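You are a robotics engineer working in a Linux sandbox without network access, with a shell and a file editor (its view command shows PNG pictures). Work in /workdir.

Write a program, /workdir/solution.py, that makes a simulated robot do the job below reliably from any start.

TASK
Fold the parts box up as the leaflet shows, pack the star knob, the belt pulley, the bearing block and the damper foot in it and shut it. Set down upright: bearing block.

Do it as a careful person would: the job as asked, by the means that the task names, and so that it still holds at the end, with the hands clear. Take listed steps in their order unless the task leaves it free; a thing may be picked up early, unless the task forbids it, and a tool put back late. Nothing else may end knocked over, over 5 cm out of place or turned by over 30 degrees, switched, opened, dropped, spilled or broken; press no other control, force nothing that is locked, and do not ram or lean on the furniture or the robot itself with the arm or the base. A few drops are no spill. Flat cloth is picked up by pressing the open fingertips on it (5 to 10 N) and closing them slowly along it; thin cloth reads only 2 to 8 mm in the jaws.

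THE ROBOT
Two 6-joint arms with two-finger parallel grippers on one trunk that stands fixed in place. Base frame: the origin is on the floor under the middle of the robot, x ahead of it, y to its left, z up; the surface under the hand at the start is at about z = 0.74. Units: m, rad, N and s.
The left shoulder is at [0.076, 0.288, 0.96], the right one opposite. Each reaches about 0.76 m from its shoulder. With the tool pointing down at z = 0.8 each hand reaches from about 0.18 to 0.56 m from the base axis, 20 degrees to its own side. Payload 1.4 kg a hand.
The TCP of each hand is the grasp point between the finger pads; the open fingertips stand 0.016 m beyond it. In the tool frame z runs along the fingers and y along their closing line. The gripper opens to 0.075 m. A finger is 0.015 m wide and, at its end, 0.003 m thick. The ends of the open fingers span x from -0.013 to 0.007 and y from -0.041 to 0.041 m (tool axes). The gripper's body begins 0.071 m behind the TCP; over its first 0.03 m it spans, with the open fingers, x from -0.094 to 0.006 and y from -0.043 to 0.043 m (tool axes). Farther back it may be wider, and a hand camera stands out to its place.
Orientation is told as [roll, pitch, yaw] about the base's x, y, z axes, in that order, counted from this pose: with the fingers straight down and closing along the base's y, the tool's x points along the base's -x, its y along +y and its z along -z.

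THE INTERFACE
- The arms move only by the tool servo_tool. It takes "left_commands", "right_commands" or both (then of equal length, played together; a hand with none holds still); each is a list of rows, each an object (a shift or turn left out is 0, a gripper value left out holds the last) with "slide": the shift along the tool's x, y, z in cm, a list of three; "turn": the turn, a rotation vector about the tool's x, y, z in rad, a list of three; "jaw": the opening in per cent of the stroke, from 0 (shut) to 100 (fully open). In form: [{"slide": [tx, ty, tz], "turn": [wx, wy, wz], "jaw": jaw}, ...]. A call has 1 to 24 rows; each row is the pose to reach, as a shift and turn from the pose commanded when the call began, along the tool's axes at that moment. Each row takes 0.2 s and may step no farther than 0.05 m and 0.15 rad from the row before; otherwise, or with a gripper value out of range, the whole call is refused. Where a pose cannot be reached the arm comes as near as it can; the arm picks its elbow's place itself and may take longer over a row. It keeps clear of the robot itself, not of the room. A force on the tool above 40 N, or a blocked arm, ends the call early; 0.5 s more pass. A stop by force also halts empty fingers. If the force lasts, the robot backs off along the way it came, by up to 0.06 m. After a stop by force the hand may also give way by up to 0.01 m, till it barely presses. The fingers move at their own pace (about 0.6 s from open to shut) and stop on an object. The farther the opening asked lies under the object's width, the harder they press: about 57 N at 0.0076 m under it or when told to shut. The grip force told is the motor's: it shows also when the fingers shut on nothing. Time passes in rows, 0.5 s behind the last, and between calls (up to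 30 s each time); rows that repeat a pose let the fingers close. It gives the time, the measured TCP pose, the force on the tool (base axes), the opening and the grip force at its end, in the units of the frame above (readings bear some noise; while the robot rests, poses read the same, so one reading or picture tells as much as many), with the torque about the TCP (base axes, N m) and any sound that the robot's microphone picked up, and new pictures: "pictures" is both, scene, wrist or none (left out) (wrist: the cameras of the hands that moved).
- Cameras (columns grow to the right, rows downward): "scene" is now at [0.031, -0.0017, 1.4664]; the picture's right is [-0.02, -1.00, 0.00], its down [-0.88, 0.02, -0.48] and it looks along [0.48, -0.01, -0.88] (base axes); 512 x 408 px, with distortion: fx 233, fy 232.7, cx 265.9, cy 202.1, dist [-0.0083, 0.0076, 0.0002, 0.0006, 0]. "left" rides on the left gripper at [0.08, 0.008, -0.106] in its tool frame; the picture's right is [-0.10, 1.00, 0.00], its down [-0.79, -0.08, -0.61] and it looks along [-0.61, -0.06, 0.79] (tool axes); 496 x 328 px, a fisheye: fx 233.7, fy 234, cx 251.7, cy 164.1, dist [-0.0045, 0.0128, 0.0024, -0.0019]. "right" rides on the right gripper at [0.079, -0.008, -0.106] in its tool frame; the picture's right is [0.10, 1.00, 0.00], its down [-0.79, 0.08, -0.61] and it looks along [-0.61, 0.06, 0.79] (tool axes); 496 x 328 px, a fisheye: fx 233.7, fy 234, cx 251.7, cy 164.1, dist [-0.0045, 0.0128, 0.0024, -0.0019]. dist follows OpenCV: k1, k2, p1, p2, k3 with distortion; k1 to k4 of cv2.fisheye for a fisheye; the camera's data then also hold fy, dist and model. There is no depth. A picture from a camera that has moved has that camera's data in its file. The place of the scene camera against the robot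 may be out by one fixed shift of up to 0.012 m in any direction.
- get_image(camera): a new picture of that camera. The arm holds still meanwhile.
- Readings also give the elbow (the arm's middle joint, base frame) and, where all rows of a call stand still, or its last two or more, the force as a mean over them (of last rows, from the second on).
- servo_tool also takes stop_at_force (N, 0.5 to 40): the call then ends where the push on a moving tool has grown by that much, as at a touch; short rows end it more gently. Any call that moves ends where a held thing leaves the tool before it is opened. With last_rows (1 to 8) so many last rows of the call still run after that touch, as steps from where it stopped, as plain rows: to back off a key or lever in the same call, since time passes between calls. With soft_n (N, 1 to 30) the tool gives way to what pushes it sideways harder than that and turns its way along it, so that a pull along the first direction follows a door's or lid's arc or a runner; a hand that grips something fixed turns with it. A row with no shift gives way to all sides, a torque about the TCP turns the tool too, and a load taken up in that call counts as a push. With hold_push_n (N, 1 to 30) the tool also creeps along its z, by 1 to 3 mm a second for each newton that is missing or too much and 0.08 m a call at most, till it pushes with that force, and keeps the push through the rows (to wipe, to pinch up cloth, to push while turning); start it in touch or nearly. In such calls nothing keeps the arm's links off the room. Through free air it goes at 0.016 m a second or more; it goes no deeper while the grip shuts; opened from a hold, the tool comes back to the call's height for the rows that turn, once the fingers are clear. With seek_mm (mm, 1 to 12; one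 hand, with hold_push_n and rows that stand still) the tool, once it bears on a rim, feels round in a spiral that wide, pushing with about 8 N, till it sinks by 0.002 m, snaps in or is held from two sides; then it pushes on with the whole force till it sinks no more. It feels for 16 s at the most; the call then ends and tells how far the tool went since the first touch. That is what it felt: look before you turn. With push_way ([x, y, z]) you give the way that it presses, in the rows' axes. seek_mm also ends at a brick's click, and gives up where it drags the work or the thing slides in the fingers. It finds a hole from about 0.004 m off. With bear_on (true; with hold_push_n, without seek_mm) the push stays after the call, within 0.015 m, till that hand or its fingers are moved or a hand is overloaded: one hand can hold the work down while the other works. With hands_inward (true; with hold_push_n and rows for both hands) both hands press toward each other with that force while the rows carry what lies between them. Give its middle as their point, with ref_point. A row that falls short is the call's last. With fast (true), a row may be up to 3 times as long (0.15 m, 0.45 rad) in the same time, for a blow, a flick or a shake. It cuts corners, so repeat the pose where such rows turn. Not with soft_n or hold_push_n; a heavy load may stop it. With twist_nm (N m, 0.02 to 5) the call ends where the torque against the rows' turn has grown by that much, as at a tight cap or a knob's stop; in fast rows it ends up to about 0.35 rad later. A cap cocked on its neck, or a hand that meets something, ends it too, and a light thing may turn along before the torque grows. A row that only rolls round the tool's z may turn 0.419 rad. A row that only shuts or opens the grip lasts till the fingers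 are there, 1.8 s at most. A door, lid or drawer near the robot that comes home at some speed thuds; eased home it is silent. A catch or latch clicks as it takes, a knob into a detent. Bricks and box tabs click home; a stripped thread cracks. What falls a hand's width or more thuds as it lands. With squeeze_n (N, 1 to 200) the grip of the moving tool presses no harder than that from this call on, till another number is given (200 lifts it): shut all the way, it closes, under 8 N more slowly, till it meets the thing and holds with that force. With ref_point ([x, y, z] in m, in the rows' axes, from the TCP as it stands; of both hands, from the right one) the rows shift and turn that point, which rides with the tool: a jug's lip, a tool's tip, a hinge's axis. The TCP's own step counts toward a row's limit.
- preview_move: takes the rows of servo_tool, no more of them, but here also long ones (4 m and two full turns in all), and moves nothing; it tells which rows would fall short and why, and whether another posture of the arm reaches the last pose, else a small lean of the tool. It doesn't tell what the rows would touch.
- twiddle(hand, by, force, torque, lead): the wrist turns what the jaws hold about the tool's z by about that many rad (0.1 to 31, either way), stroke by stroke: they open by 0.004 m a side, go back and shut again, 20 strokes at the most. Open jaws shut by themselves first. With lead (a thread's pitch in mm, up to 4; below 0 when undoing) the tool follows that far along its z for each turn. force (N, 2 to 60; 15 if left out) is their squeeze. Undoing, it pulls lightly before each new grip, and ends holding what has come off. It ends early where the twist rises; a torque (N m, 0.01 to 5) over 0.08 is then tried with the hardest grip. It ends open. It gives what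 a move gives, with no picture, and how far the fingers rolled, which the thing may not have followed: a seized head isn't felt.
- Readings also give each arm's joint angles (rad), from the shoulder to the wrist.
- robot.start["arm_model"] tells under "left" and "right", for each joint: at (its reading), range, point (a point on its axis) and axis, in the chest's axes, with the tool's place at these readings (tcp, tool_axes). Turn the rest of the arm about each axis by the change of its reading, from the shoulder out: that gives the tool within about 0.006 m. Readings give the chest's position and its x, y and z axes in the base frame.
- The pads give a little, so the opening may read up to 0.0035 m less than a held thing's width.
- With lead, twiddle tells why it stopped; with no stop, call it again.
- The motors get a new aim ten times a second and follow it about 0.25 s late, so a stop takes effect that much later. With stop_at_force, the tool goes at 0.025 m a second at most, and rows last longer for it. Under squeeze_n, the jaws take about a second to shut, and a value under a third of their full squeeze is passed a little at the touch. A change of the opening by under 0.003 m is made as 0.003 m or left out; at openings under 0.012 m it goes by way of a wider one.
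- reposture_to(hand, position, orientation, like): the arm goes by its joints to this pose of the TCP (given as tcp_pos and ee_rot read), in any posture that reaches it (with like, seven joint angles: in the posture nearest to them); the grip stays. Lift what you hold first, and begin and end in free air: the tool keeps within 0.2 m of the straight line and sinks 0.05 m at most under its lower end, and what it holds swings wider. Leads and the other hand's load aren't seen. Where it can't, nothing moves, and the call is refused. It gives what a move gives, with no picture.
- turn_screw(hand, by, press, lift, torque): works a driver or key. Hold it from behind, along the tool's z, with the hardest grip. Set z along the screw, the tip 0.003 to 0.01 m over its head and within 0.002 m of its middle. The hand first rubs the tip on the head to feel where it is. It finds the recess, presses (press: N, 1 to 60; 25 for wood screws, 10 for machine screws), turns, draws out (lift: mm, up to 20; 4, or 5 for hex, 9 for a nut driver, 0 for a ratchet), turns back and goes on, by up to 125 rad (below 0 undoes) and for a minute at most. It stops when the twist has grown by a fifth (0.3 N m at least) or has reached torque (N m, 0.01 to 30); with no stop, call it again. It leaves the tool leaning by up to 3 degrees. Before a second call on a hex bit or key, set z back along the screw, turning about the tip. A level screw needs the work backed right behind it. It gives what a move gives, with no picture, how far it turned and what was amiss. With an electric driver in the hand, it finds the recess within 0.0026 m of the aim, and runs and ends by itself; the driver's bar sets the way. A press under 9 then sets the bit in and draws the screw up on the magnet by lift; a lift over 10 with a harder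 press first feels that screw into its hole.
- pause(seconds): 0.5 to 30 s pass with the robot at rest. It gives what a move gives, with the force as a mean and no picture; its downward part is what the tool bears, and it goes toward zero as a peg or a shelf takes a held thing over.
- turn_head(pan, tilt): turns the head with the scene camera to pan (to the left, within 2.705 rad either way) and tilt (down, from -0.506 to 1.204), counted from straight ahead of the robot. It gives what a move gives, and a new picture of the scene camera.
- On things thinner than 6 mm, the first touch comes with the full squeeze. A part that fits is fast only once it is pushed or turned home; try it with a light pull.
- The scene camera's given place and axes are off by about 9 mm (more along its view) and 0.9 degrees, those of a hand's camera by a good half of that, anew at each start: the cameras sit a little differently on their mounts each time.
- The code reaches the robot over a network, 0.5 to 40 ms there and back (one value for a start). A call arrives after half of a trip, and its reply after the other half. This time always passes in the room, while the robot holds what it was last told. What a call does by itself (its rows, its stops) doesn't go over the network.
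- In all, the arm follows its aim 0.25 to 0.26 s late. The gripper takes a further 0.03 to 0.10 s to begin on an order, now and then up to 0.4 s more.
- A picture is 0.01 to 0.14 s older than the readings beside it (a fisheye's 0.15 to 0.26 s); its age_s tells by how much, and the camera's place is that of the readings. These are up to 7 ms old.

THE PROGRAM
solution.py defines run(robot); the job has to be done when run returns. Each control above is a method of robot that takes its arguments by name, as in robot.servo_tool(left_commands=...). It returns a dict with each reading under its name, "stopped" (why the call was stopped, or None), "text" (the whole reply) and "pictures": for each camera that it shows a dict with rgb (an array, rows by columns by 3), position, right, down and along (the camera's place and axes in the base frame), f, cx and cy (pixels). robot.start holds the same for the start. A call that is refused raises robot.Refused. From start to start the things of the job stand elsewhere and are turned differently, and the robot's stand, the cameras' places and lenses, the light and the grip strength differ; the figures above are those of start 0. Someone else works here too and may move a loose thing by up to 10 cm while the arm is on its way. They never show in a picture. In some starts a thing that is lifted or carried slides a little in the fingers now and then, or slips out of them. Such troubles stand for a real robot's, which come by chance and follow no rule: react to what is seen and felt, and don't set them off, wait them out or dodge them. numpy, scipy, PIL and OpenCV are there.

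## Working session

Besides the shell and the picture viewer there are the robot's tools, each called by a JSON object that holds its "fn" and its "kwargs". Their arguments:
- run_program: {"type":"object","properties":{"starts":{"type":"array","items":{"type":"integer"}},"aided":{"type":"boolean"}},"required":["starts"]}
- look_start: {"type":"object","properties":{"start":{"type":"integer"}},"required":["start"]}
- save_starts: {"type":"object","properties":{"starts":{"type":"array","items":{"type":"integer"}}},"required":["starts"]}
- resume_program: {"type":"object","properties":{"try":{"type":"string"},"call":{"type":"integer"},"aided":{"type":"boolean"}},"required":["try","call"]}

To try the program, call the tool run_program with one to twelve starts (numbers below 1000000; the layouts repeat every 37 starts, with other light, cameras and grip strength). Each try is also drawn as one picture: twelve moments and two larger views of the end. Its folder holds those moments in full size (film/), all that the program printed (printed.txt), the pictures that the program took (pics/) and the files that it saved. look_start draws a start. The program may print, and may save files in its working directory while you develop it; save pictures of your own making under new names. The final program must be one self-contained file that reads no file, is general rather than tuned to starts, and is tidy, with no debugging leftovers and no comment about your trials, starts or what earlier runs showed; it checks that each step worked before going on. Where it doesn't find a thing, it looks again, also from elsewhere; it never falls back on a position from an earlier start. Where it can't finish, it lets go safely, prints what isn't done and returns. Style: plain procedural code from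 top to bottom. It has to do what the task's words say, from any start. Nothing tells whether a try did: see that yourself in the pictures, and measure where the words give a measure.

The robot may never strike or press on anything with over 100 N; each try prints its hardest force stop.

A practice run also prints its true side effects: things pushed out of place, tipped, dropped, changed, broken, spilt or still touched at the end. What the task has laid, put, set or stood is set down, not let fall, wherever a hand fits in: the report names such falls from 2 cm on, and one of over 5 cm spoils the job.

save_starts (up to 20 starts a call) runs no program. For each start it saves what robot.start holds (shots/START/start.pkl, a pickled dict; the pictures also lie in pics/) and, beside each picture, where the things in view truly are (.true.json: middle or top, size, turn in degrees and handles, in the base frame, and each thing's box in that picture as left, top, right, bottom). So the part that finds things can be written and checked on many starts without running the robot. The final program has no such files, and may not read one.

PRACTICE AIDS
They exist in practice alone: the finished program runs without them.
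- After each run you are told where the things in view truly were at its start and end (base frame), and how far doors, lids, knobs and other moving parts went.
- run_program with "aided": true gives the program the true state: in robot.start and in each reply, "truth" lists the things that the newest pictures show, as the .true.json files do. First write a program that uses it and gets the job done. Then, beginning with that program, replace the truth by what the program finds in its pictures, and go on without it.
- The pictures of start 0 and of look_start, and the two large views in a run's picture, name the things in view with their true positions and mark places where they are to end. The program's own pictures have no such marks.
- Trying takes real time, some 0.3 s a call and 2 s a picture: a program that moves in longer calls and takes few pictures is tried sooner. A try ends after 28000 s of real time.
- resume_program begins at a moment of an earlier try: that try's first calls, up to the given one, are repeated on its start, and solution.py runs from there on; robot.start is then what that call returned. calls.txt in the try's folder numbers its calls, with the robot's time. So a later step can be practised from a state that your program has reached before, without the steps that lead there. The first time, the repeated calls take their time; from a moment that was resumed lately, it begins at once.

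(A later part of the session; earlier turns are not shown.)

```bash
cd /workdir && cat src/20_vision.py src/30_calib.py src/40_survey.py
```

```text
# ---------------------------------------------------------------- the box
# Box frame: origin on the table under the middle of the floor, X to the box's right, Y toward the lid.

def make_panels():
    """name: (parent, point on the hinge, way the panel runs from it, outline starting and ending at the hinge)."""
    panels = {
        'floor': (None, (0, 0), (0, 1), [(-86.5, -71.6), (86.5, -71.6), (86.5, 71.6), (-86.5, 71.6)]),
        'front': ('floor', (0, -71.6), (0, -1), [(-86.8, -71.6), (-86.8, -114.7), (86.8, -114.7), (86.8, -71.6)]),
        'rim': ('front', (0, -114.7), (0, -1), [(-83, -114.7), (-83, -121.5), (83, -121.5), (83, -114.7)]),
        'inner': ('rim', (0, -121.5), (0, -1), [(-83, -121.5), (-82, -162), (-66, -162), (-64, -165), (-32, -165), (-30, -162),
                                                (30, -162), (32, -165), (64, -165), (66, -162), (82, -162), (83, -121.5)]),
        'back': ('floor', (0, 71.6), (0, 1), [(86.5, 71.6), (86.5, 114.8), (-86.5, 114.8), (-86.5, 71.6)]),
        'lid': ('back', (0, 114.8), (0, 1), [(81.7, 114.8), (81.7, 247.1), (-81.7, 247.1), (-81.7, 114.8)]),
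        'flap': ('lid', (0, 247.1), (0, 1), [(77, 247.1), (65.5, 282), (-65.5, 282), (-77, 247.1)]),
    }
    right = {
        'side': ('floor', (86.5, 0), (1, 0), [(86.5, -68.2), (129.5, -68.2), (129.5, 68.2), (86.5, 68.2)]),
        'front ear': ('side', (108, -68.2), (0, -1), [(90.3, -68.2), (90.3, -123.5), (118, -123.5), (127.5, -104), (127.5, -68.2)]),
        'back ear': ('side', (108, 68.2), (0, 1), [(127.5, 68.2), (127.5, 100), (118, 118), (90.3, 118), (90.3, 68.2)]),
        'wing': ('lid', (81.7, 180), (1, 0), [(81.7, 122), (94, 127), (106, 141), (116.5, 160), (116.5, 226), (81.7, 241)]),
    }
    for word, s in (('right ', 1), ('left ', -1)):
        for name, (parent, at, way, outline) in right.items():
            panels[word + name] = (word + parent if parent == 'side' else parent, (s * at[0], at[1]), (s * way[0], way[1]),
                                   [(s * x, y) for x, y in outline][::s])
    return panels


PANELS = make_panels()
UP = vec(0, 0, 1)


def frames(folds):
    """Per panel the turn and shift that take points of the flat blank to their folded place."""
    out = {}
    for name, (parent, at, way, _) in PANELS.items():
        R, t = out.get(parent, (np.eye(3), np.zeros(3)))
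        own, pivot = turn(np.cross(vec(*way, 0), UP) * np.radians(folds.get(name, 0))), vec(*at, 1.5)
        out[name] = R @ own, t + R @ (pivot - own @ pivot)
    return out


def make_marks():
    """Short pieces of the dark lines on the blank: (panel, kind, middle, direction, half length)."""
    lines = []
    for name, (parent, at, way, outline) in PANELS.items():
        hinges = [(vec(*p[1]), vec(*p[2])) for p in PANELS.values() if p[0] == name]
        if parent:
            a, b = vec(*outline[0], 3), vec(*outline[-1], 3)
            lines.append((name, 'twin' if name in ('rim', 'inner') else 'crease', a + unit(b - a) * 6, b - unit(b - a) * 6))
            for a, b in zip(np.array(outline[:-1]), np.array(outline[1:])):
                if norm(b - a) > 12 and not any(abs((a - h) @ w) + abs((b - h) @ w) < 0.1 for h, w in hinges):
                    lines.append((name, 'edge', vec(*a, 1.5), vec(*b, 1.5)))
    for s in (1, -1):
        lines.append(('floor', 'slot', vec(33 * s, -64.6, 2.2), vec(64 * s, -64.6, 2.2)))
    marks = []
    for name, kind, a, b in lines:
        n = max(1, round(norm(b - a) / 16))
        marks += [(name, kind, a + (b - a) * (i + 0.5) / n, unit(b - a), norm(b - a) / n / 2) for i in range(n)]
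    return [np.array(column) for column in zip(*marks)]


MARKS = make_marks()
OWNER = np.array([list(PANELS).index(name) for name in MARKS[0]])


def hidden(points, eye, placed):
    """Which points lie behind some panel, seen from the eye."""
    out = np.zeros(len(points), bool)
    for name, (R, t) in placed.items():
        a, e = (points - t) @ R, (eye - t) @ R
        outline = np.array(PANELS[name][3], float)
        way = unit(np.roll(outline, -1, 0) - outline)
        if name == 'inner':
            outline, way = outline[[0, 1, 10, 11]], unit(outline[[1, 10, 11, 0]] - outline[[0, 1, 10, 11]])
        for face in (0.0, 3.0):
            share = (face - a[:, 2]) / (e[2] - a[:, 2] + 1e-9)
            hit = (a + (e - a) * share[:, None])[:, None, :2] - outline
            within = (way[:, 0] * hit[..., 1] - way[:, 1] * hit[..., 0] > -1).all(1)
            out |= within & (share * norm(e - a) > 5) & (share < 1)
    return out


def visible_marks(folds, eye, skip=()):
    """The marks to be expected from the eye: their numbers, middles and directions."""
    placed = frames(folds)
    names, kinds, middle, way, _ = MARKS
    R, t = np.array([placed[n][0] for n in names]), np.array([placed[n][1] for n in names])
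    m, d, up = np.einsum('nij,nj->ni', R, middle) + t, np.einsum('nij,nj->ni', R, way), R[:, :, 2]
    look = unit(eye - m)
    flat = np.array([abs(folds.get(n, 0)) < 12 for n in names])
    good = np.where(kinds == 'edge', (np.cross(d, up) * look).sum(1) > 0.22, flat & (kinds != 'twin') & ((up * look).sum(1) > 0.3))
    good &= ~hidden(m, eye, placed) & ~np.isin(names, list(skip)) & (abs((d * look).sum(1)) < 0.93)
    return np.nonzero(good)[0], m[good], d[good]


# ---------------------------------------------------------------- cameras

def camera_of(pic):
    return pic['position'] * 1000, np.stack([pic['right'], pic['down'], pic['along']], 1)


def project(pic, cam, points):
    q = (points - cam[0]) @ cam[1]
    x, y, z, k = q[..., 0], q[..., 1], q[..., 2], pic['dist']
    if pic['model'] == 'fisheye':
        r = np.hypot(x, y) + 1e-9
        t = np.arctan2(r, z)
        t2 = np.minimum(t * t, 2.5)
        d = t * (1 + t2 * (k[0] + t2 * (k[1] + t2 * (k[2] + t2 * k[3])))) / r
        a, b = x * d, y * d
    else:
        x, y = x / np.maximum(z, 1), y / np.maximum(z, 1)
        r2 = np.minimum(x * x + y * y, 4)
        d = 1 + r2 * (k[0] + r2 * (k[1] + r2 * k[4]))
        a = x * d + 2 * k[2] * x * y + k[3] * (r2 + 2 * x * x)
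        b = y * d + k[2] * (r2 + 2 * y * y) + 2 * k[3] * x * y
    return np.stack([pic['f'] * a + pic['cx'], pic['fy'] * b + pic['cy']], -1)


def sample(image, uv, how=cv2.INTER_LINEAR, edge=cv2.BORDER_CONSTANT):
    flat = uv.reshape(uv.shape[0], -1, 2).astype(np.float32)
    return cv2.remap(image, flat[..., 0], flat[..., 1], how, borderMode=edge).reshape(uv.shape[:-1] + image.shape[2:])


def prepare(pic):
    """Add the log brightness and a mask of what may be card or table (not gripper, robot or lens rim)."""
    if 'light' not in pic:
        rgb = pic['rgb'].astype(np.float32)
        soft = cv2.GaussianBlur(rgb, (0, 0), 0.8)
        level = np.percentile(soft[..., 0], 75)
        warm = (soft[..., 0] - soft[..., 2] > 0.16 * soft[..., 0]) & (soft[..., 0] > 0.3 * level)
        warm = cv2.morphologyEx(warm.astype(np.uint8), cv2.MORPH_CLOSE, cv2.getStructuringElement(cv2.MORPH_ELLIPSE, (9, 9)))
        pic['light'] = np.log(np.maximum(rgb.mean(2), 0.25 * level))
        pic['free'] = cv2.erode(warm, np.ones((3, 3), np.uint8), borderValue=0)
    return pic


def find_marks(pic, cam, folds, reach, skip=()):
    """Search across each expected mark, up to reach mm, for a dark line. Gives numbers, picture points and normals."""
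    ids, m, d = visible_marks(folds, cam[0], skip)
    centre = project(pic, cam, m)
    inside = sample(pic['free'], centre[None], cv2.INTER_NEAREST)[0] > 0 if len(ids) else np.zeros(0, bool)
    ids, m, d, centre = ids[inside], m[inside], d[inside], centre[inside]
    if not len(ids):
        return ids, centre, centre, 0
    along = project(pic, cam, m[:, None] + d[:, None] * (MARKS[4][ids, None] * np.linspace(-0.9, 0.9, 11))[..., None])
    normal = unit((along[:, -1] - along[:, 0])[:, ::-1] * [-1, 1])
    pixel = np.clip(pic['f'] / norm(m - cam[0]), 0.55, 2.0)
    steps = np.arange(-2 * reach - 12, 2 * reach + 13) / 2
    uv = along[:, None] + steps[None, :, None, None] * (normal * pixel[:, None])[:, None, None]
    profile = sample(pic['light'], uv).mean(2)
    free = cv2.erode(sample(pic['free'], uv, cv2.INTER_NEAREST).min(2), np.ones((1, 13), np.uint8))
    ridge = gaussian_filter1d(profile, 3.0, axis=1, order=2, mode='nearest') * 9
    crease = (MARKS[1][ids] == 'crease')[:, None]
    slope = abs(gaussian_filter1d(profile, 3.0, axis=1, order=1, mode='nearest')) * 3
    worth = np.where(crease, np.minimum(ridge, 0.07 - ridge), ridge - 0.012) - 0.4 * slope
    peak = (ridge > np.roll(ridge, 1, 1)) & (ridge >= np.roll(ridge, -1, 1)) & (free > 0) & (abs(steps) <= reach)
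    worth = np.where(peak, worth * np.exp(-0.5 * (steps / reach) ** 2), 0)
    i, j = np.arange(len(ids)), np.clip(worth.argmax(1), 1, len(steps) - 2)
    a, b, c = ridge[i, j - 1], ridge[i, j], ridge[i, j + 1]
    offset = steps[j] + 0.25 * (a - c) / np.minimum(a - 2 * b + c, -1e-9)
    good = worth[i, j] > 0.004
    return ids[good], (centre + normal * (offset * pixel)[:, None])[good], normal[good], len(ids)


def mark_places(folds, ids, along=None):
    """The middles of marks on the folded box, or points at these shares of their half length."""
    placed = frames(folds)
    R, t = [np.array([placed[name][i] for name in PANELS])[OWNER[ids]] for i in (0, 1)]
    middle, half = np.einsum('nij,nj->ni', R, MARKS[2][ids]) + t, np.einsum('nij,nj->ni', R, MARKS[3][ids] * MARKS[4][ids, None])
    return middle if along is None else middle[:, None] + half[:, None] * along[:, None]


def top_view_ridges(pic, cam, xs, ys):
    """The picture laid onto the card's plane: second derivatives of the brightness (xx, xy, yy) and where they are valid."""
    X, Y = np.meshgrid(xs, ys)
    uv = project(pic, cam, np.stack([X, Y, 0 * X + 2.5], -1))
    light = cv2.GaussianBlur(sample(pic['light'], uv), (0, 0), 1.0)
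    free = cv2.erode(sample(pic['free'], uv, cv2.INTER_NEAREST), np.ones((5, 5), np.uint8))
    return [cv2.Sobel(light, cv2.CV_32F, i, 2 - i) * free / 4 for i in (2, 1, 0)], free


def shift_search(pic, cam, folds, spread):
    """A camera place, within spread mm and a few degrees of cam, from which the flat marks lie on dark lines."""
    ids, m, d = visible_marks(folds, cam[0])
    low = m[:, 2] < 4
    ids, m, d = ids[low], m[low], d[low]
    n, best = int(spread / 2), (-1, cam)
    xs, ys = np.arange(-140 - 2 * n, 141 + 2 * n, 2.0), np.arange(-170 - 2 * n, 291 + 2 * n, 2.0)
    templates = np.zeros((2, 231, 141), np.float32)
    for mid, way, half in zip(m, d, MARKS[4][ids]):
        if abs(way[:2]).max() > 0.99:
            a, b = [tuple(np.round((mid[:2] + way[:2] * half * s + [140, 170]) / 2).astype(int)) for s in (1, -1)]
            cv2.line(templates[int(abs(way[0]) > 0.5)], a, b, 1, 1)
    templates = [cv2.GaussianBlur(t, (0, 0), 1.2) for t in templates]
    for yaw in np.arange(-4, 5) * spread / 25:
        for scale in 1 + np.arange(-2, 3) * spread / 1500:
            tried = rz(yaw) @ cam[0] * [1, 1, scale], rz(yaw) @ cam[1]
            (xx, _, yy), _ = top_view_ridges(pic, tried, xs, ys)
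            ridges = cv2.blur(xx, (1, 7)), cv2.blur(yy, (7, 1))
            score = sum(cv2.matchTemplate(np.clip(r, -0.004, 0.016), t, cv2.TM_CCORR) for r, t in zip(ridges, templates))
            row, column = np.unravel_index(score.argmax(), score.shape)
            if score.max() > best[0]:
                best = score.max(), (tried[0] - vec(column - n, row - n, 0) * 2, tried[1])
    return best[1]


def fit_view(pic, cam, folds, reach, slack, loose=(), skip=()):
    """Fit the camera's place in the box frame, and the loose folds, to the dark lines in a picture.

    slack is how far (mm, degrees) cam may be off. Gives a dict with the camera, the folds and how well they are known.
    """
    prepare(pic)
    pivot = cam[0] + cam[1][:, 2] * 150
    scale = vec(*[slack[0]] * 3, *[slack[1]] * 3, *[10] * len(loose))

    def unpack(x):
        R = turn(np.radians(x[3:6]))
        return (pivot + R @ (cam[0] - pivot) + x[:3], R @ cam[1]), {**folds, **{n: folds.get(n, 0) + a for n, a in zip(loose, x[6:])}}

    x = np.zeros(len(scale))
    for far in [r for r in (12, 10, 8, 6, 5, 4, 3, 3, 2) if r <= reach]:
        ids, uv, normal, expected = find_marks(pic, *unpack(x), far, skip)
        if len(ids) < 6:
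            return {'cam': cam, 'folds': folds, 'count': 0, 'share': 0, 'seen': {}}
        noise = max(1, far / 3) * np.hypot(0.25, 0.35 * pic['f'] / norm(mark_places(folds, ids) - cam[0]))
        fixed = mark_places(folds, ids)

        def misses(x):
            c, f = unpack(x)
            return ((project(pic, c, mark_places(f, ids) if loose else fixed) - uv) * normal).sum(1) / noise

        for _ in range(4):
            e = misses(x)
            J = np.stack([(misses(x + step) - e) / 0.01 for step in np.eye(len(x)) * 0.01], 1)
            w = 1 / (1 + e * e / 2)
            info = J.T @ (J * w[:, None])
            x = x - np.linalg.solve(info + np.diag(scale ** -2), J.T @ (w * e) + x / scale ** 2)
    agree = abs(misses(x)) < 2
    c, f = unpack(x)
    cov = np.linalg.inv(info + np.diag((scale * 10) ** -2))
    return {'cam': c, 'folds': f, 'pivot': pivot + x[:3], 'cov': cov[:6, :6], 'count': int(agree.sum()), 'share': agree.sum() / expected,
            'seen': {n: int((MARKS[0][ids[agree]] == n).sum()) for n in PANELS}}


# ---------------------------------------------------------------- calibration
# Per arm: six joint offsets (degrees), the shift of its foot, and the shift and turn of its camera.

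CAL_SPREAD = vec(1.0, 1.5, 1.5, 3, 2.5, 2.5, 3, 2, 1, 8, 4, 12, 0.4, 0.4, 0.4)


def box_frame(box):
    return vec(box[0], box[1], TABLE), rz(box[2])


def mounted(mount, cal):
    return mount[0] + cal[9:12], turn(np.radians(cal[12:15])) @ mount[1]


def expected_camera(view, cal, box):
    """The place of a hand's camera in the box frame."""
    (p, R), (m, M), (c, B) = true_pose(view['hand'], view['q'], cal), mounted(view['mount'], cal), box_frame(box)
    return B.T @ (p + R @ m - c), B.T @ R @ M


def view_of(hand, pic):
    (p, R), (c, C) = read_pose(hand), camera_of(pic)
    return {'hand': hand, 'pic': pic, 'q': joints_for(hand, p, R)[0], 'mount': (R.T @ (c - p), R.T @ C), 'gap': gap(hand)}


def tip_points(opening):
    return np.array([[TIP[0], s * (opening / 2 + TIP[1]), TIP[2]] for s in (-1, 1)])


TIP = (6.0, 2.6, 16.0)


def note_fingertips(view):
    """Find the two open fingertips in a hand's picture; they tell where its camera sits."""
    pic, found = view['pic'], []
    for u, v in project(pic, view['mount'], tip_points(view['gap'])):
        x0, y0 = int(u) - 32, int(v) - 30
        patch = cv2.resize(pic['rgb'][y0:y0 + 70, x0:x0 + 64, 0].astype(np.float32), None, fx=4, fy=4, interpolation=cv2.INTER_CUBIC)
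        dark, bright = np.percentile(patch, [2, 70])
        labels = cv2.connectedComponents((patch < (dark + bright) / 2).astype(np.uint8))[1]
        lowest = labels[-1][labels[-1] > 0]
        if bright < 2 * dark or not len(lowest):
            return
        rows, columns = np.nonzero(labels == np.bincount(lowest).argmax())
        end = (rows > rows.min() + 4) & (rows < rows.min() + 16)
        if rows.min() < 8 or not 20 < end.sum() < 350 or np.ptp(columns[end]) > 40:
            return
        found.append([x0 + (columns[end].mean() + 0.5) / 4 - 0.5, y0 + (rows.min() + 0.5) / 4 - 0.5])
    S['tips'][view['hand']].append((view, np.array(found)))


def view_misses(view, cal, box):
    """How far a fitted camera lies from the expected one, in units of what it may."""
    (p, R), fit = expected_camera(view, cal, box), view['fit']
    D = R @ fit['cam'][1].T
    shift = p + D @ (fit['pivot'] - fit['cam'][0]) - fit['pivot']
    return view['weight'] @ np.r_[shift, np.degrees(cv2.Rodrigues(D)[0].ravel())]


def keep_view(view):
    """File a fitted view under the box's present place."""
    cov = view['fit']['cov'] + np.diag(vec(0.8, 0.8, 0.6, 0.25, 0.25, 0.25) ** 2)
    view['weight'], view['place'] = np.linalg.inv(np.linalg.cholesky(cov)), len(S['places']) - 1
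    S['views'].append(view)


def calibrate():
    """Fit both arms' errors and the box's places to all views and fingertips."""
    def unpack(x):
        return {'left': x[:15], 'right': x[15:30]}, x[30:].reshape(-1, 3)

    def terms():
        own = {'left': np.arange(15), 'right': np.arange(15, 30)}
        for view in S['views']:
            yield np.r_[own[view['hand']], 30 + 3 * view['place'] + np.arange(3)], lambda y, v=view: view_misses(v, y[:15], y[15:])
        for hand in SIDE:
            for view, uv in S['tips'][hand][-8:]:
                yield own[hand], lambda y, v=view, uv=uv: (project(v['pic'], mounted(v['mount'], y), tip_points(v['gap'])) - uv).ravel() / 1.2

    x = np.r_[S['cal']['left'], S['cal']['right'], np.ravel(S['places'])]
    centre = np.r_[np.zeros(30), x[30:]]
    spread = np.r_[CAL_SPREAD, CAL_SPREAD, [30, 30, 10] * len(S['places'])]
    for rounds in range(6):
        H, g = np.diag(spread ** -2.0), (x - centre) / spread ** 2
        for ids, misses in terms():
            e = misses(x[ids])
            J = np.stack([(misses(x[ids] + step) - e) / 0.01 for step in np.eye(len(ids)) * 0.01], 1)
            w = 1 / (1 + (e @ e) / len(e) / (4 if rounds > 1 else 100))
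            H[np.ix_(ids, ids)] += w * J.T @ J
            g[ids] += w * J.T @ e
        change = np.linalg.solve(H, g)
        x = x - change
        if rounds > 1 and abs(change).max() < 0.1:
            break
    S['cal'], places = unpack(x)
    S['places'] = list(places)


# ---------------------------------------------------------------- the table from above

CELL = 3.0
MAP_X, MAP_Y = np.meshgrid(np.arange(120, 860, CELL), np.arange(-420, 660, CELL), indexing='ij')


def outline_points(step):
    """Points along the outlines of all panels of the flat blank."""
    sides = [(a, b) for _, _, _, o in PANELS.values() for a, b in zip(np.array(o), np.roll(o, -1, 0))]
    return np.vstack([np.linspace(a, b, int(norm(b - a) / step) + 1, endpoint=False) for a, b in sides])


def colours(rgb):
    """Redness, yellowness and brightness, all as logarithms."""
    r, g, b = np.moveaxis(np.log(rgb.astype(np.float32) + 3), -1, 0)
    return r - g, g - b, (r + g + b) / 3


def disc(size):
    return cv2.getStructuringElement(cv2.MORPH_ELLIPSE, (size, size))


def table_map(pic):
    """The scene picture laid onto the table: its colours, and where they are those of wood or card."""
    top = sample(cv2.GaussianBlur(pic['rgb'].astype(np.float32), (0, 0), 0.6),
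                 project(pic, camera_of(pic), np.stack([MAP_X, MAP_Y, 0 * MAP_X + TABLE], -1)))
    red, yellow, light = colours(top)
    middle = (abs(MAP_X - 520) < 170) & (abs(MAP_Y - 100) < 150)
    red, yellow, light = [c - np.median(c[middle]) for c in (red, yellow, light)]
    wood = (abs(red) < 0.11) & (abs(yellow) < 0.2) & (light > -0.6)
    return red, yellow, light, cv2.morphologyEx(wood.astype(np.uint8), cv2.MORPH_OPEN, disc(3))


def find_table_edge(light):
    """The x of the table's near edge, or of where the robot's plate hides it."""
    profile = np.median(light[:, (MAP_Y[0] > -200) & (MAP_Y[0] < 450)], axis=1)
    rise = profile[3:] - profile[:-3]
    steep = np.nonzero((rise > 0.2) & (MAP_X[3:, 0] < 400))[0]
    return MAP_X[steep[-1] + 1, 0] if len(steep) else 190.0


def find_blank(red, yellow, light, wood):
    """Match the flat blank's outline (card is yellower than wood) and creases. Gives its place and the match's lead."""
    inner = cv2.erode(wood, disc(5)).astype(np.float32)
    tint = (yellow - 1.5 * red) * inner
    tint = np.clip(tint - cv2.GaussianBlur(tint, (0, 0), 25) / (cv2.GaussianBlur(inner, (0, 0), 25) + 1e-3), -0.05, 0.05) * inner
    soft = cv2.GaussianBlur(light, (0, 0), 0.8)
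    layers = np.dstack([tint, soft, inner])
    cell = lambda points: np.round((np.array(points)[..., 1::-1] + [195, 159]) / CELL * 16).astype(np.int32)
    shape, lines = np.zeros((107, 170), np.float32), np.zeros((2, 107, 170), np.float32)
    for _, _, _, outline in PANELS.values():
        cv2.fillPoly(shape, [cell(outline)], 1, shift=4)
    for _, kind, middle, way, half in zip(*MARKS):
        if kind in ('crease', 'slot'):
            cv2.line(lines[int(abs(way[1]) > 0.5)], *[tuple(cell(middle + way * half * s).tolist()) for s in (1, -1)], 1, 1, shift=4)
    rim = cv2.GaussianBlur(shape, (0, 0), 1) - cv2.GaussianBlur(shape, (0, 0), 6)
    lines = [cv2.GaussianBlur(t, (0, 0), 0.9) for t in lines]
    X, Y = np.meshgrid(np.arange(-480, 480, CELL), np.arange(-510, 630, CELL), indexing='ij')
    found = []
    for yaw in np.arange(-180, 180, 2.5):
        spots = np.stack([X, Y], -1) @ rz(yaw)[:2, :2].T + [400, 170]
        t, s, ok = cv2.split(sample(layers, (spots - [MAP_X[0, 0], MAP_Y[0, 0]])[..., ::-1] / CELL))
        ridges = [cv2.blur(cv2.Sobel(s, cv2.CV_32F, 2 - 2 * i, 2 * i) * (ok > 0.99), (1 + 6 * i, 7 - 6 * i)) for i in (0, 1)]
        score = cv2.matchTemplate(t, rim, cv2.TM_CCORR)
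        score += 0.5 * sum(cv2.matchTemplate(np.clip(r, -0.06, 0.06), line, cv2.TM_CCORR) for r, line in zip(ridges, lines))
        i, j = np.unravel_index(score.argmax(), score.shape)
        found.append((score.max(), vec(*spots[i + 53, j + 65], yaw)))
    score, place = max(found, key=lambda f: f[0])
    return place, score / max(s for s, p in found if abs(wrap(p[2] - place[2])) > 20)


def distance_from(mask):
    """Signed distance (mm) from a region of the map."""
    return (cv2.distanceTransform(1 - mask, cv2.DIST_L2, 5) - cv2.distanceTransform(mask, cv2.DIST_L2, 5)) * CELL


def note_things(wood, shift):
    """File the distances from all things on the table and from the tall stand, and how far left the things on the right come."""
    things = cv2.morphologyEx(((wood == 0) & (MAP_X > S['edge'] + 12)).astype(np.uint8), cv2.MORPH_OPEN, disc(5))
    things = cv2.morphologyEx(things, cv2.MORPH_CLOSE, disc(9))
    things = cv2.warpAffine(things, np.c_[np.eye(2), shift[1::-1] / CELL], things.shape[::-1], borderMode=cv2.BORDER_REPLICATE)
    count, labels, sizes, _ = cv2.connectedComponentsWithStats(things)
    S['taken'], stand = -150.0, things * ((MAP_X > 420) & (MAP_Y > 150))
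    for i in range(1, count):
        own = labels == i
        near = own & (MAP_X < 680)
        if sizes[i, cv2.CC_STAT_AREA] < 120:
            things[own] = stand[own] = 0
        elif near.any() and np.median(MAP_Y[near]) < S['places'][-1][1] - 80:
            S['taken'] = max(S['taken'], MAP_Y[near].max())
    S['clear'], S['stand'] = distance_from(things), distance_from(stand)


def plan_path(start, goal):
    """Places on the way of the flat blank from start to goal that keep it on the table and clear of other things."""
    turned = wrap(goal[2] - start[2])
    yaws = start[2] + turned * np.linspace(0, 1, int(max(abs(turned) / 8, norm(goal[:2] - start[:2]) / 25, 2)) + 1)
    cells = grid(np.arange(250, 511, 10.0), np.arange(0, 351, 10.0))
    outline, apart = outline_points(30), norm(cells[:, None] - cells) ** 2
    cost, steps = norm(cells - start[:2]) ** 2, []
    for yaw in yaws[1:-1]:
        clear = on_map(S['clear'], cells[:, None] + outline @ rz(yaw)[:2, :2].T).min(1) - 15
        cost = cost + 20 * np.minimum(clear, 0) ** 2 + 20 * np.minimum(cells[:, 0] - S['edge'] - 70, 0) ** 2
        steps.append((cost[:, None] + apart).argmin(0))
        cost = (cost[:, None] + apart).min(0)
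    path, cell = [goal], norm(cells - goal[:2]).argmin()
    for yaw, step in zip(yaws[-2:0:-1], steps[::-1]):
        cell = step[cell]
        path.insert(0, vec(*cells[cell], yaw))
    path[-1] = vec(*goal[:2], yaws[-1])
    return [start] + path
```

```bash
cd /workdir && cat src/50_hands.py src/57_blank.py src/90_dev.py
```

```text
# ---------------------------------------------------------------- hands at the box
# A pose is (position, rotation, opening, load). Turns R are told in the box frame, counted from straight down:
# rz(90) has the camera toward the front, rx(+) tilts the hand toward the front and ry(+) toward the right.

HAND = {1: 'right', -1: 'left'}
MIRROR = np.diag([-1.0, 1.0, 1.0])
FINGER = np.array([(6 - u * (13 + h), v * (2.6 + 0.27 * h), 16 - h)
                   for h in np.arange(0, 72, 1.5) for u in np.linspace(0, 1, 8) for v in (0, 1)])
BODY = np.array([(x, y, z) for x in (-97, 10) for y in (-62, 62) for z in (-50, -95)] + [(102, 0, -100), (102, 0, -132), (0, 45, 10), (0, -45, 10)])


def here():
    return box_frame(S['places'][-1])


def sided(s, R):
    """A turn for the right hand (s = 1), or its mirror image for the left one (s = -1)."""
    return R if s > 0 else MIRROR @ R @ MIRROR @ rz(180)


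def lean(toward, by, yaw):
    return rz(toward) @ ry(by) @ rz(yaw - toward)


def blend(R0, R1, share):
    return R0 @ turn(turn_of(R0.T @ R1) * np.clip(share, 0, 1))


def corner(R, y=0):
    """The lower corner of a fingertip."""
    return min(((6, y, 16), (-7, y, 16)), key=lambda at: (R @ DOWN @ at)[2])


def pose(point, R, at=(0, 0, 16), jaw=None, push=(0, 0, 0)):
    """The pose that has the tool's point `at` on a point of the box frame and pushes there."""
    c, B = here()
    R, F = B @ R @ DOWN, B @ vec(*push)
    return c + B @ vec(*point) - R @ vec(*at), R, jaw, np.r_[F, np.cross(R @ vec(*at), F)]


def shifted(p, by, jaw=None):
    """A pose moved along the box's axes, without its load."""
    return p[0] + here()[1] @ vec(*by), p[1], p[2] if jaw is None else jaw, NO_LOAD


def backed(p, by, jaw=None):
    """A pose drawn back along the fingers, without its load."""
    return p[0] - p[1][:, 2] * by, p[1], p[2] if jaw is None else jaw, NO_LOAD


def pitched(p, angle, up=0):
    """A pose carried along when the box is tipped forward about its front crease."""
    c, B = here()
    pivot, W = c + B @ vec(0, -72, 0), B @ rx(angle) @ B.T
    return pivot + W @ (p[0] - pivot) + UP * up, W @ p[1], p[2], p[3]


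def spot(name, folds, x, y, z=0):
    R, t = frames(folds)[name]
    return t + R @ vec(x, y, z)


def finger_points(opening, fingers=(-1, 1)):
    return np.vstack([(FINGER + [0, opening / 2, 0]) * [1, s, 1] for s in fingers])


def against(name, folds, at, R, opening=0, finger=0, push=0, off=0):
    """The pose at which a finger (0: both) just bears on a panel's outer face, with its tip over the point `at` of the blank."""
    Rp, t = frames(folds)[name]
    tip = vec(0, finger * opening / 2, 16)
    points = (finger_points(opening, [finger] if finger else [-1, 1]) - tip) @ (R @ DOWN).T @ Rp + vec(*at, 0)
    outline = np.array(PANELS[name][3], float)[[0, 1, 10, 11] if name == 'inner' else slice(None)]
    way, d = unit(np.roll(outline, -1, 0) - outline), points[:, None, :2] - outline
    depth = points[(way[:, 0] * d[..., 1] - way[:, 1] * d[..., 0] > 0).all(1), 2].max()
    return pose(t + Rp @ vec(*at, -depth - off), R, tip, opening, Rp[:, 2] * push)


def pinch(name, folds, at, heading, flip, opening=0):
    """The pose that has a panel between the pads, the fingers pointing along it in the direction heading of the blank."""
    Rp, t = frames(folds)[name]
    z, y = vec(cos(heading), sin(heading), 0), UP * flip
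    return pose(t + Rp @ vec(*at, 1.5), Rp @ np.stack([np.cross(y, z), y, z], 1) @ DOWN, (0, 0, 0), opening)


def two_tips(a, b, push_a, push_b, pitch):
    """The pose with one fingertip on a and the other on b, each pushing, and the camera toward the front."""
    c, B = here()
    y, opening = unit(b - a), norm(b - a)
    z = unit(np.cross(y, vec(0, cos(pitch), sin(pitch))))
    R = B @ np.stack([np.cross(y, z), y, z], 1)
    load = sum(np.r_[B @ F, np.cross(R @ vec(0, s * opening / 2, 16), B @ F)] for F, s in ((push_a, -1), (push_b, 1)))
    return c + B @ (a + b) / 2 - R[:, 2] * 16, R, opening, load


def on_map(layer, points):
    return sample(layer, (points[..., 1::-1] - [MAP_Y[0, 0], MAP_X[0, 0]]) / CELL, edge=cv2.BORDER_REPLICATE)


def room(hand, poses):
    """How far the arm stays from its limits (rad) and the hand from the robot's plate, its shoulder and the leaflet's stand (dm)."""
    joints, margins = zip(*[motor_joints(hand, *p[:2]) for p in poses])
    body = np.array([p + BODY @ R.T for p, R in (pose_for(hand, q) for q in joints)])
    plate = norm(body - np.clip(body, [-300, -500, 785], [163, 500, 862])).min() - 8
    shoulder = norm((body - SHOULDER[hand])[..., :2]).min() - 85
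    stand = on_map(S['stand'], body - (body[..., 2:] - TABLE) * [0.55, 0, 0]).min() if 'stand' in S else 99
    return min(*margins, plate / 100, shoulder / 100, stand / 100)


def easiest(hand, choices, poses_for):
    """The first choice that leaves the arm ample room at all its poses, or else the one that leaves the most."""
    return max(choices, key=lambda choice: min(room(hand, poses_for(choice)), 0.25))


def jaws(squeeze=40, **openings):
    """Open or shut the fingers where the hands stand."""
    move(**{hand: [(None, None, opening, None)] + [STAY] * 3 for hand, opening in openings.items()}, squeeze_n=squeeze)


def travel(over=0, **goals):
    """Through free air to the goals: straight, or if need be by way of a height over the table, turning as the joints would."""
    ways = {}
    for hand, (p1, R1, opening, _) in goals.items():
        p0, R0 = aim(hand)
        a, b = [easiest(hand, [vec(*p[:2], max(p[2], TABLE + over)) + unit(SHOULDER[hand] - p) * [k, k, 0] * (p[2] < TABLE + over) for k in (0, 10, 20)],
                        lambda c: [(c, R)]) for p, R in ((p0, R0), (p1, R1))]
        qa, qb = motor_joints(hand, a, R0)[0], motor_joints(hand, b, R1)[0]
        across = []
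        for t in (0.2, 0.4, 0.6, 0.8):
            (swung, R), straight = true_pose(hand, qa + (qb - qa) * t, S['cal'][hand]), a + (b - a) * t
            swung[2] = max(swung[2], straight[2])
            across.append(easiest(hand, [(straight + (swung - straight) * k, R, None, NO_LOAD) for k in (0, 0.5, 1)], lambda p: [p]))
        ways[hand] = [(a, R0, None, NO_LOAD), (a, R0, opening, NO_LOAD), *across, (b, R1, opening, NO_LOAD), (p1, R1, opening, NO_LOAD)]
    move(**ways, step=40)


def parked(hand):
    return vec(215, 470 * SIDE[hand], 960), rz(20 * SIDE[hand]) @ DOWN, None, NO_LOAD


def park(*hands):
    """Draw the hands back beside the robot; by the joints, where the direct way is barred."""
    try:
        travel(130, **{hand: parked(hand) for hand in hands})
    except Halted:
        let_go()
        for hand in hands:
            S['aim'][hand] = motor_joints(hand, *parked(hand)[:2])[0]
            anchor(hand)


def aside(hand):
    """Out of the other hand's way, and not far."""
    return vec(330, S['places'][-1][1] * 0.6 + SIDE[hand] * 320, 930), DOWN, None, NO_LOAD


# ---------------------------------------------------------------- the flat blank
# Views for calibration, told for the right hand: point looked at, tilt to the front, tilt outward, turn, distance.
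VIEWS = (((0, 20), 0, 22, 90, 245), ((20, 70), 25, 10, 90, 225), ((50, -40), 15, 28, 45, 215), ((20, 0), 0, 42, 90, 235),
         ((20, -50), 0, 28, 170, 215), ((30, 130), 22, 40, 70, 235), ((60, -20), -10, 5, 90, 205), ((0, 40), 12, -8, 125, 215))


def survey():
    """With the arms out of the way, find the blank, the table's edge and the things around in the head camera's picture."""
    park(*SIDE)
    best = None
    for pan, tilt in ((0.2, 1.05), (0.4, 1.15), (0.05, 0.95)):
        layers = table_map(call('turn_head', pan=pan, tilt=tilt)['pictures']['scene'])
        place, lead = find_blank(*layers)
        if best is None or lead > best[0]:
            best = lead, place, layers, (pan, tilt)
        if lead > 1.25:
            break
    _, place, layers, S['gaze'] = best
    S['places'].append(place.copy())
    S['edge'] = find_table_edge(layers[2])
    note_things(layers[3], np.zeros(2))
    return place, layers[3]


def toward_shoulder(hand, point, by):
    """A turn in the base frame that tilts the hand toward its own shoulder."""
    return turn(np.cross(UP, unit((SHOULDER[hand] - point) * [1, 1, 0])) * np.radians(by))


def view_pose(hand, number):
    (x, y), tilt, out, yaw, distance = VIEWS[number]
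    s, (c, B) = -SIDE[hand], here()
    R = rz(-90) @ sided(s, rx(tilt) @ ry(out) @ rz(yaw))
    return easiest(hand, [watching((s * x, y, 0), B.T @ toward_shoulder(hand, c, by) @ R, distance) for by in (0, 8, 16, 24, -8, -16)], lambda p: [p])


def snap(*hands):
    """Pictures of the hands' cameras, taken at rest."""
    move(**{hand: [STAY, STAY] for hand in hands}, pictures='wrist')
    return [view_of(hand, prepare(S['reply']['pictures'][hand])) for hand in hands]


def sight_blank(hand, number):
    """Take one view of the flat blank and add it to the calibration. Tells whether the blank was recognised."""
    p = view_pose(hand, number)
    if room(hand, [p]) < 0.16 or p[0][2] < TABLE + 55:
        return False
    try:
        travel(100, **{hand: p})
    except Halted:
        let_go()
        return False
    view, = snap(hand)
    note_fingertips(view)
    cam = expected_camera(view, S['cal'][hand], S['places'][-1])
    sure = sum(v['hand'] == hand for v in S['views']) >= 3 and S['views'][-1]['place'] == len(S['places']) - 1
    fit = view['fit'] = fit_view(view['pic'], cam, {}, 6, (5, 1)) if sure else {'count': 0, 'share': 0}
    if fit['count'] < 25 or fit['share'] < 0.65:
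        fit = view['fit'] = fit_view(view['pic'], shift_search(view['pic'], cam, {}, 60), {}, 10, (20, 4))
        if fit['count'] < 25 or fit['share'] < 0.55:
            return False
        if sure and norm(fit['cam'][0] - cam[0]) > 20:
            S['places'].append(S['places'][-1].copy())
    keep_view(view)
    calibrate()
    return True


def study_blank(hand, wanted):
    """Have one hand look at the blank until it has the wanted number of good views."""
    park(OTHER[hand])
    good = 0
    for number in range(len(VIEWS)):
        good += sight_blank(hand, number)
        if good == wanted or number - good > 2:
            break
    return good


def locate_blank():
    """Find the blank and learn both arms' errors roughly."""
    for _ in range(3):
        S['views'].clear()
        place, wood = survey()
        if study_blank('left', 3) >= 2 and study_blank('right', 3) >= 2:
            shift = np.clip(S['places'][-1] - place, -30, 30)
            note_things(wood, shift)
            S['edge'], S['gaze shift'] = S['edge'] + shift[0], vec(*shift[:2], 0)
            return
    raise Trouble('the blank was not found')


def pressing_turn(hand, point):
    """A turn of the hand for pressing on a point of the table, and the room that it leaves the arm."""
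    def poses(R):
        return [(point + UP * z - R[:, 2] * 16, R) for z in (0, 60)]

    turns = [toward_shoulder(hand, point, by) @ rx(-SIDE[hand] * out) @ DOWN for by, out in ((0, 24), (0, 33), (12, 24), (10, 33), (24, 16), (36, 8))]
    R = easiest(hand, turns, poses)
    return R, room(hand, poses(R))


def pressing(hand, points):
    """Poses for shut fingertips that come down on the first point, draw what lies there along the others, and rise."""
    def press(i, up, F):
        R = blend(first, last, i / end)
        at = R @ corner(R @ DOWN)
        return points[i] + up * UP - at, R, 0, np.r_[F, np.cross(at, F)]

    first, last, end, down = pressing_turn(hand, points[0])[0], pressing_turn(hand, points[-1])[0], len(points) - 1, -9 * UP
    pushes = [5.5 * (b - a) / max(norm(b - a), 5) + down for a, b in zip(points, points[1:])]
    points = [*points[:-1], points[-1] + (pushes[-1] - down) * 0.6]
    return [press(0, 12, 0 * UP), press(0, 0, 0 * UP), press(0, 0, down), press(0, 0, pushes[0]), *[press(i + 1, 0, F) for i, F in enumerate(pushes)],
            press(end, 0, down), press(end, 0, 0 * UP), press(end, 60, 0 * UP)]


def drag_blank(path):
    """Press on two small panels of the blank (on large ones the fingers slip) and draw it along the places of a path, as far as they reach."""
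    spots = [vec(x * s, y, 3) for x, y in ((108, -96), (108, 93), (98, 192), (118, 0)) for s in (1, -1)]
    tracks = [np.array([c + B @ at for c, B in map(box_frame, path)]) for at in spots]
    rooms = {hand: np.array([[pressing_turn(hand, p)[1] * (p[0] > S['edge'] + 20) for p in track] for track in tracks]) for hand in SIDE}

    def reach(pair):
        apart, least = tracks[pair[0]] - tracks[pair[1]], np.minimum(rooms['left'][pair[0]], rooms['right'][pair[1]])
        ample, tight = [int(np.cumprod((least > need) & (apart[:, 1] > 110) & (norm(apart) > 180)).sum()) for need in (0.17, 0.08)]
        return (ample if ample > 1 else min(tight, 3)), ample > 1, apart[:, 1].mean()

    pair = max([(a, b) for a in range(8) for b in range(8)], key=lambda pair: (reach(pair)[0] * (1 if max(pair) < 6 else 0.5), reach(pair)))
    count = reach(pair)[0]
    if count < 2:
        raise Trouble('the blank cannot be reached with both hands')
    ways = {hand: pressing(hand, tracks[i][:count]) for hand, i in zip(('left', 'right'), pair)}
    travel(70, **{hand: way[0] for hand, way in ways.items()})
    move(**ways, step=12)
    S['places'].append(path[count - 1])


def flat_place():
    """The work place for the flat blank, shifted a little where something stands in the way."""
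    shifts = [vec(x, y, yaw) for x in (0, 10) for y in (0, 10) for yaw in (0, -3, -6)]
    clear = [on_map(S['clear'], (c + np.insert(outline_points(30), 2, 0, 1) @ B.T)[None]).min() for c, B in map(box_frame, work_place('flat') + shifts)]
    return work_place('flat') + shifts[np.argmax(np.minimum(clear, 10) - np.abs(shifts) @ [0.2, 0.2, 1])]


def place_blank():
    """Draw the blank to where both hands can work on it, and calibrate the arms there."""
    for _ in range(7):
        goal = flat_place()
        if norm(S['places'][-1][:2] - goal[:2]) < 10 and abs(wrap(S['places'][-1][2] - goal[2])) < 4:
            break
        try:
            drag_blank(plan_path(S['places'][-1], goal))
        except Halted:
            let_go()
            locate_blank()
        if not study_blank('left', 2):
            locate_blank()
    rough = len(S['views'])
    if study_blank('right', 8) < 5 or study_blank('left', 8) < 5:
        raise Trouble('the arms could not be calibrated on the blank')
    del S['views'][:rough]
    calibrate()


# ---- dev only
import pickle
np.set_printoptions(precision=1, suppress=True, linewidth=170)
SHORT={'parts box '+k:v for k,v in {'right side':'RS','left side':'LS','right front ear':'RFE','left front ear':'LFE','right back ear':'RBE','left back ear':'LBE','front wall':'FW','wall top':'WT','inner wall':'IW','back wall':'BW','lid':'LID','lid flap':'FL','left lid wing':'LW','right lid wing':'RW'}.items()}
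MINE={'RS':'right side','LS':'left side','RFE':'right front ear','LFE':'left front ear','RBE':'right back ear','LBE':'left back ear','FW':'front','WT':'rim','IW':'inner','BW':'back','LID':'lid','FL':'flap','LW':'left wing','RW':'right wing'}
def T():
    return {t['name']:t for t in S['reply'].get('truth',[])}
def tb(Tr):
    b=Tr['parts box']; a=np.radians(b['yaw'])
    ys=[(np.arctan2(t['axis'][1],t['axis'][0])-a+np.pi/4)%(np.pi/2)-np.pi/4 for n,t in Tr.items() if SHORT.get(n) in('RS','LS','FW','BW','WT','IW')]
    return vec(b['centre'][0]*1000,b['centre'][1]*1000,np.degrees(a+(np.mean(ys) if ys else 0)))
def tf(Tr):
    return {MINE[v]:Tr[k]['now'] for k,v in SHORT.items() if k in Tr}
def ts(only=None):
    t=T(); b=t.get('parts box')
    s=f"[{b['centre'][0]*1000:.0f} {b['centre'][1]*1000:.0f} {b['yaw']:.0f}"+(f" z{b['centre'][2]*1000:.0f} t{b['tilt']}" if b['tilt'] else '')+'] ' if b else ''
    return s+' '.join(f"{v}{t[k]['now']:.0f}" for k,v in SHORT.items() if k in t and abs(t[k]['now'])>0.4 and (only is None or v in only))
def hs(h):
    p,R=where(h); a,A=aim(h); B=rz(S['places'][-1][2])
    return f"{h[0]} e{B.T@(p-a)} F{np.round(B.T@force(h)).astype(int)} g{gap(h):.0f}"
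def log(tag,*hands,only=None):
    print(tag,*[hs(h) for h in hands],ts(only),S['reply'].get('heard') or '')
```

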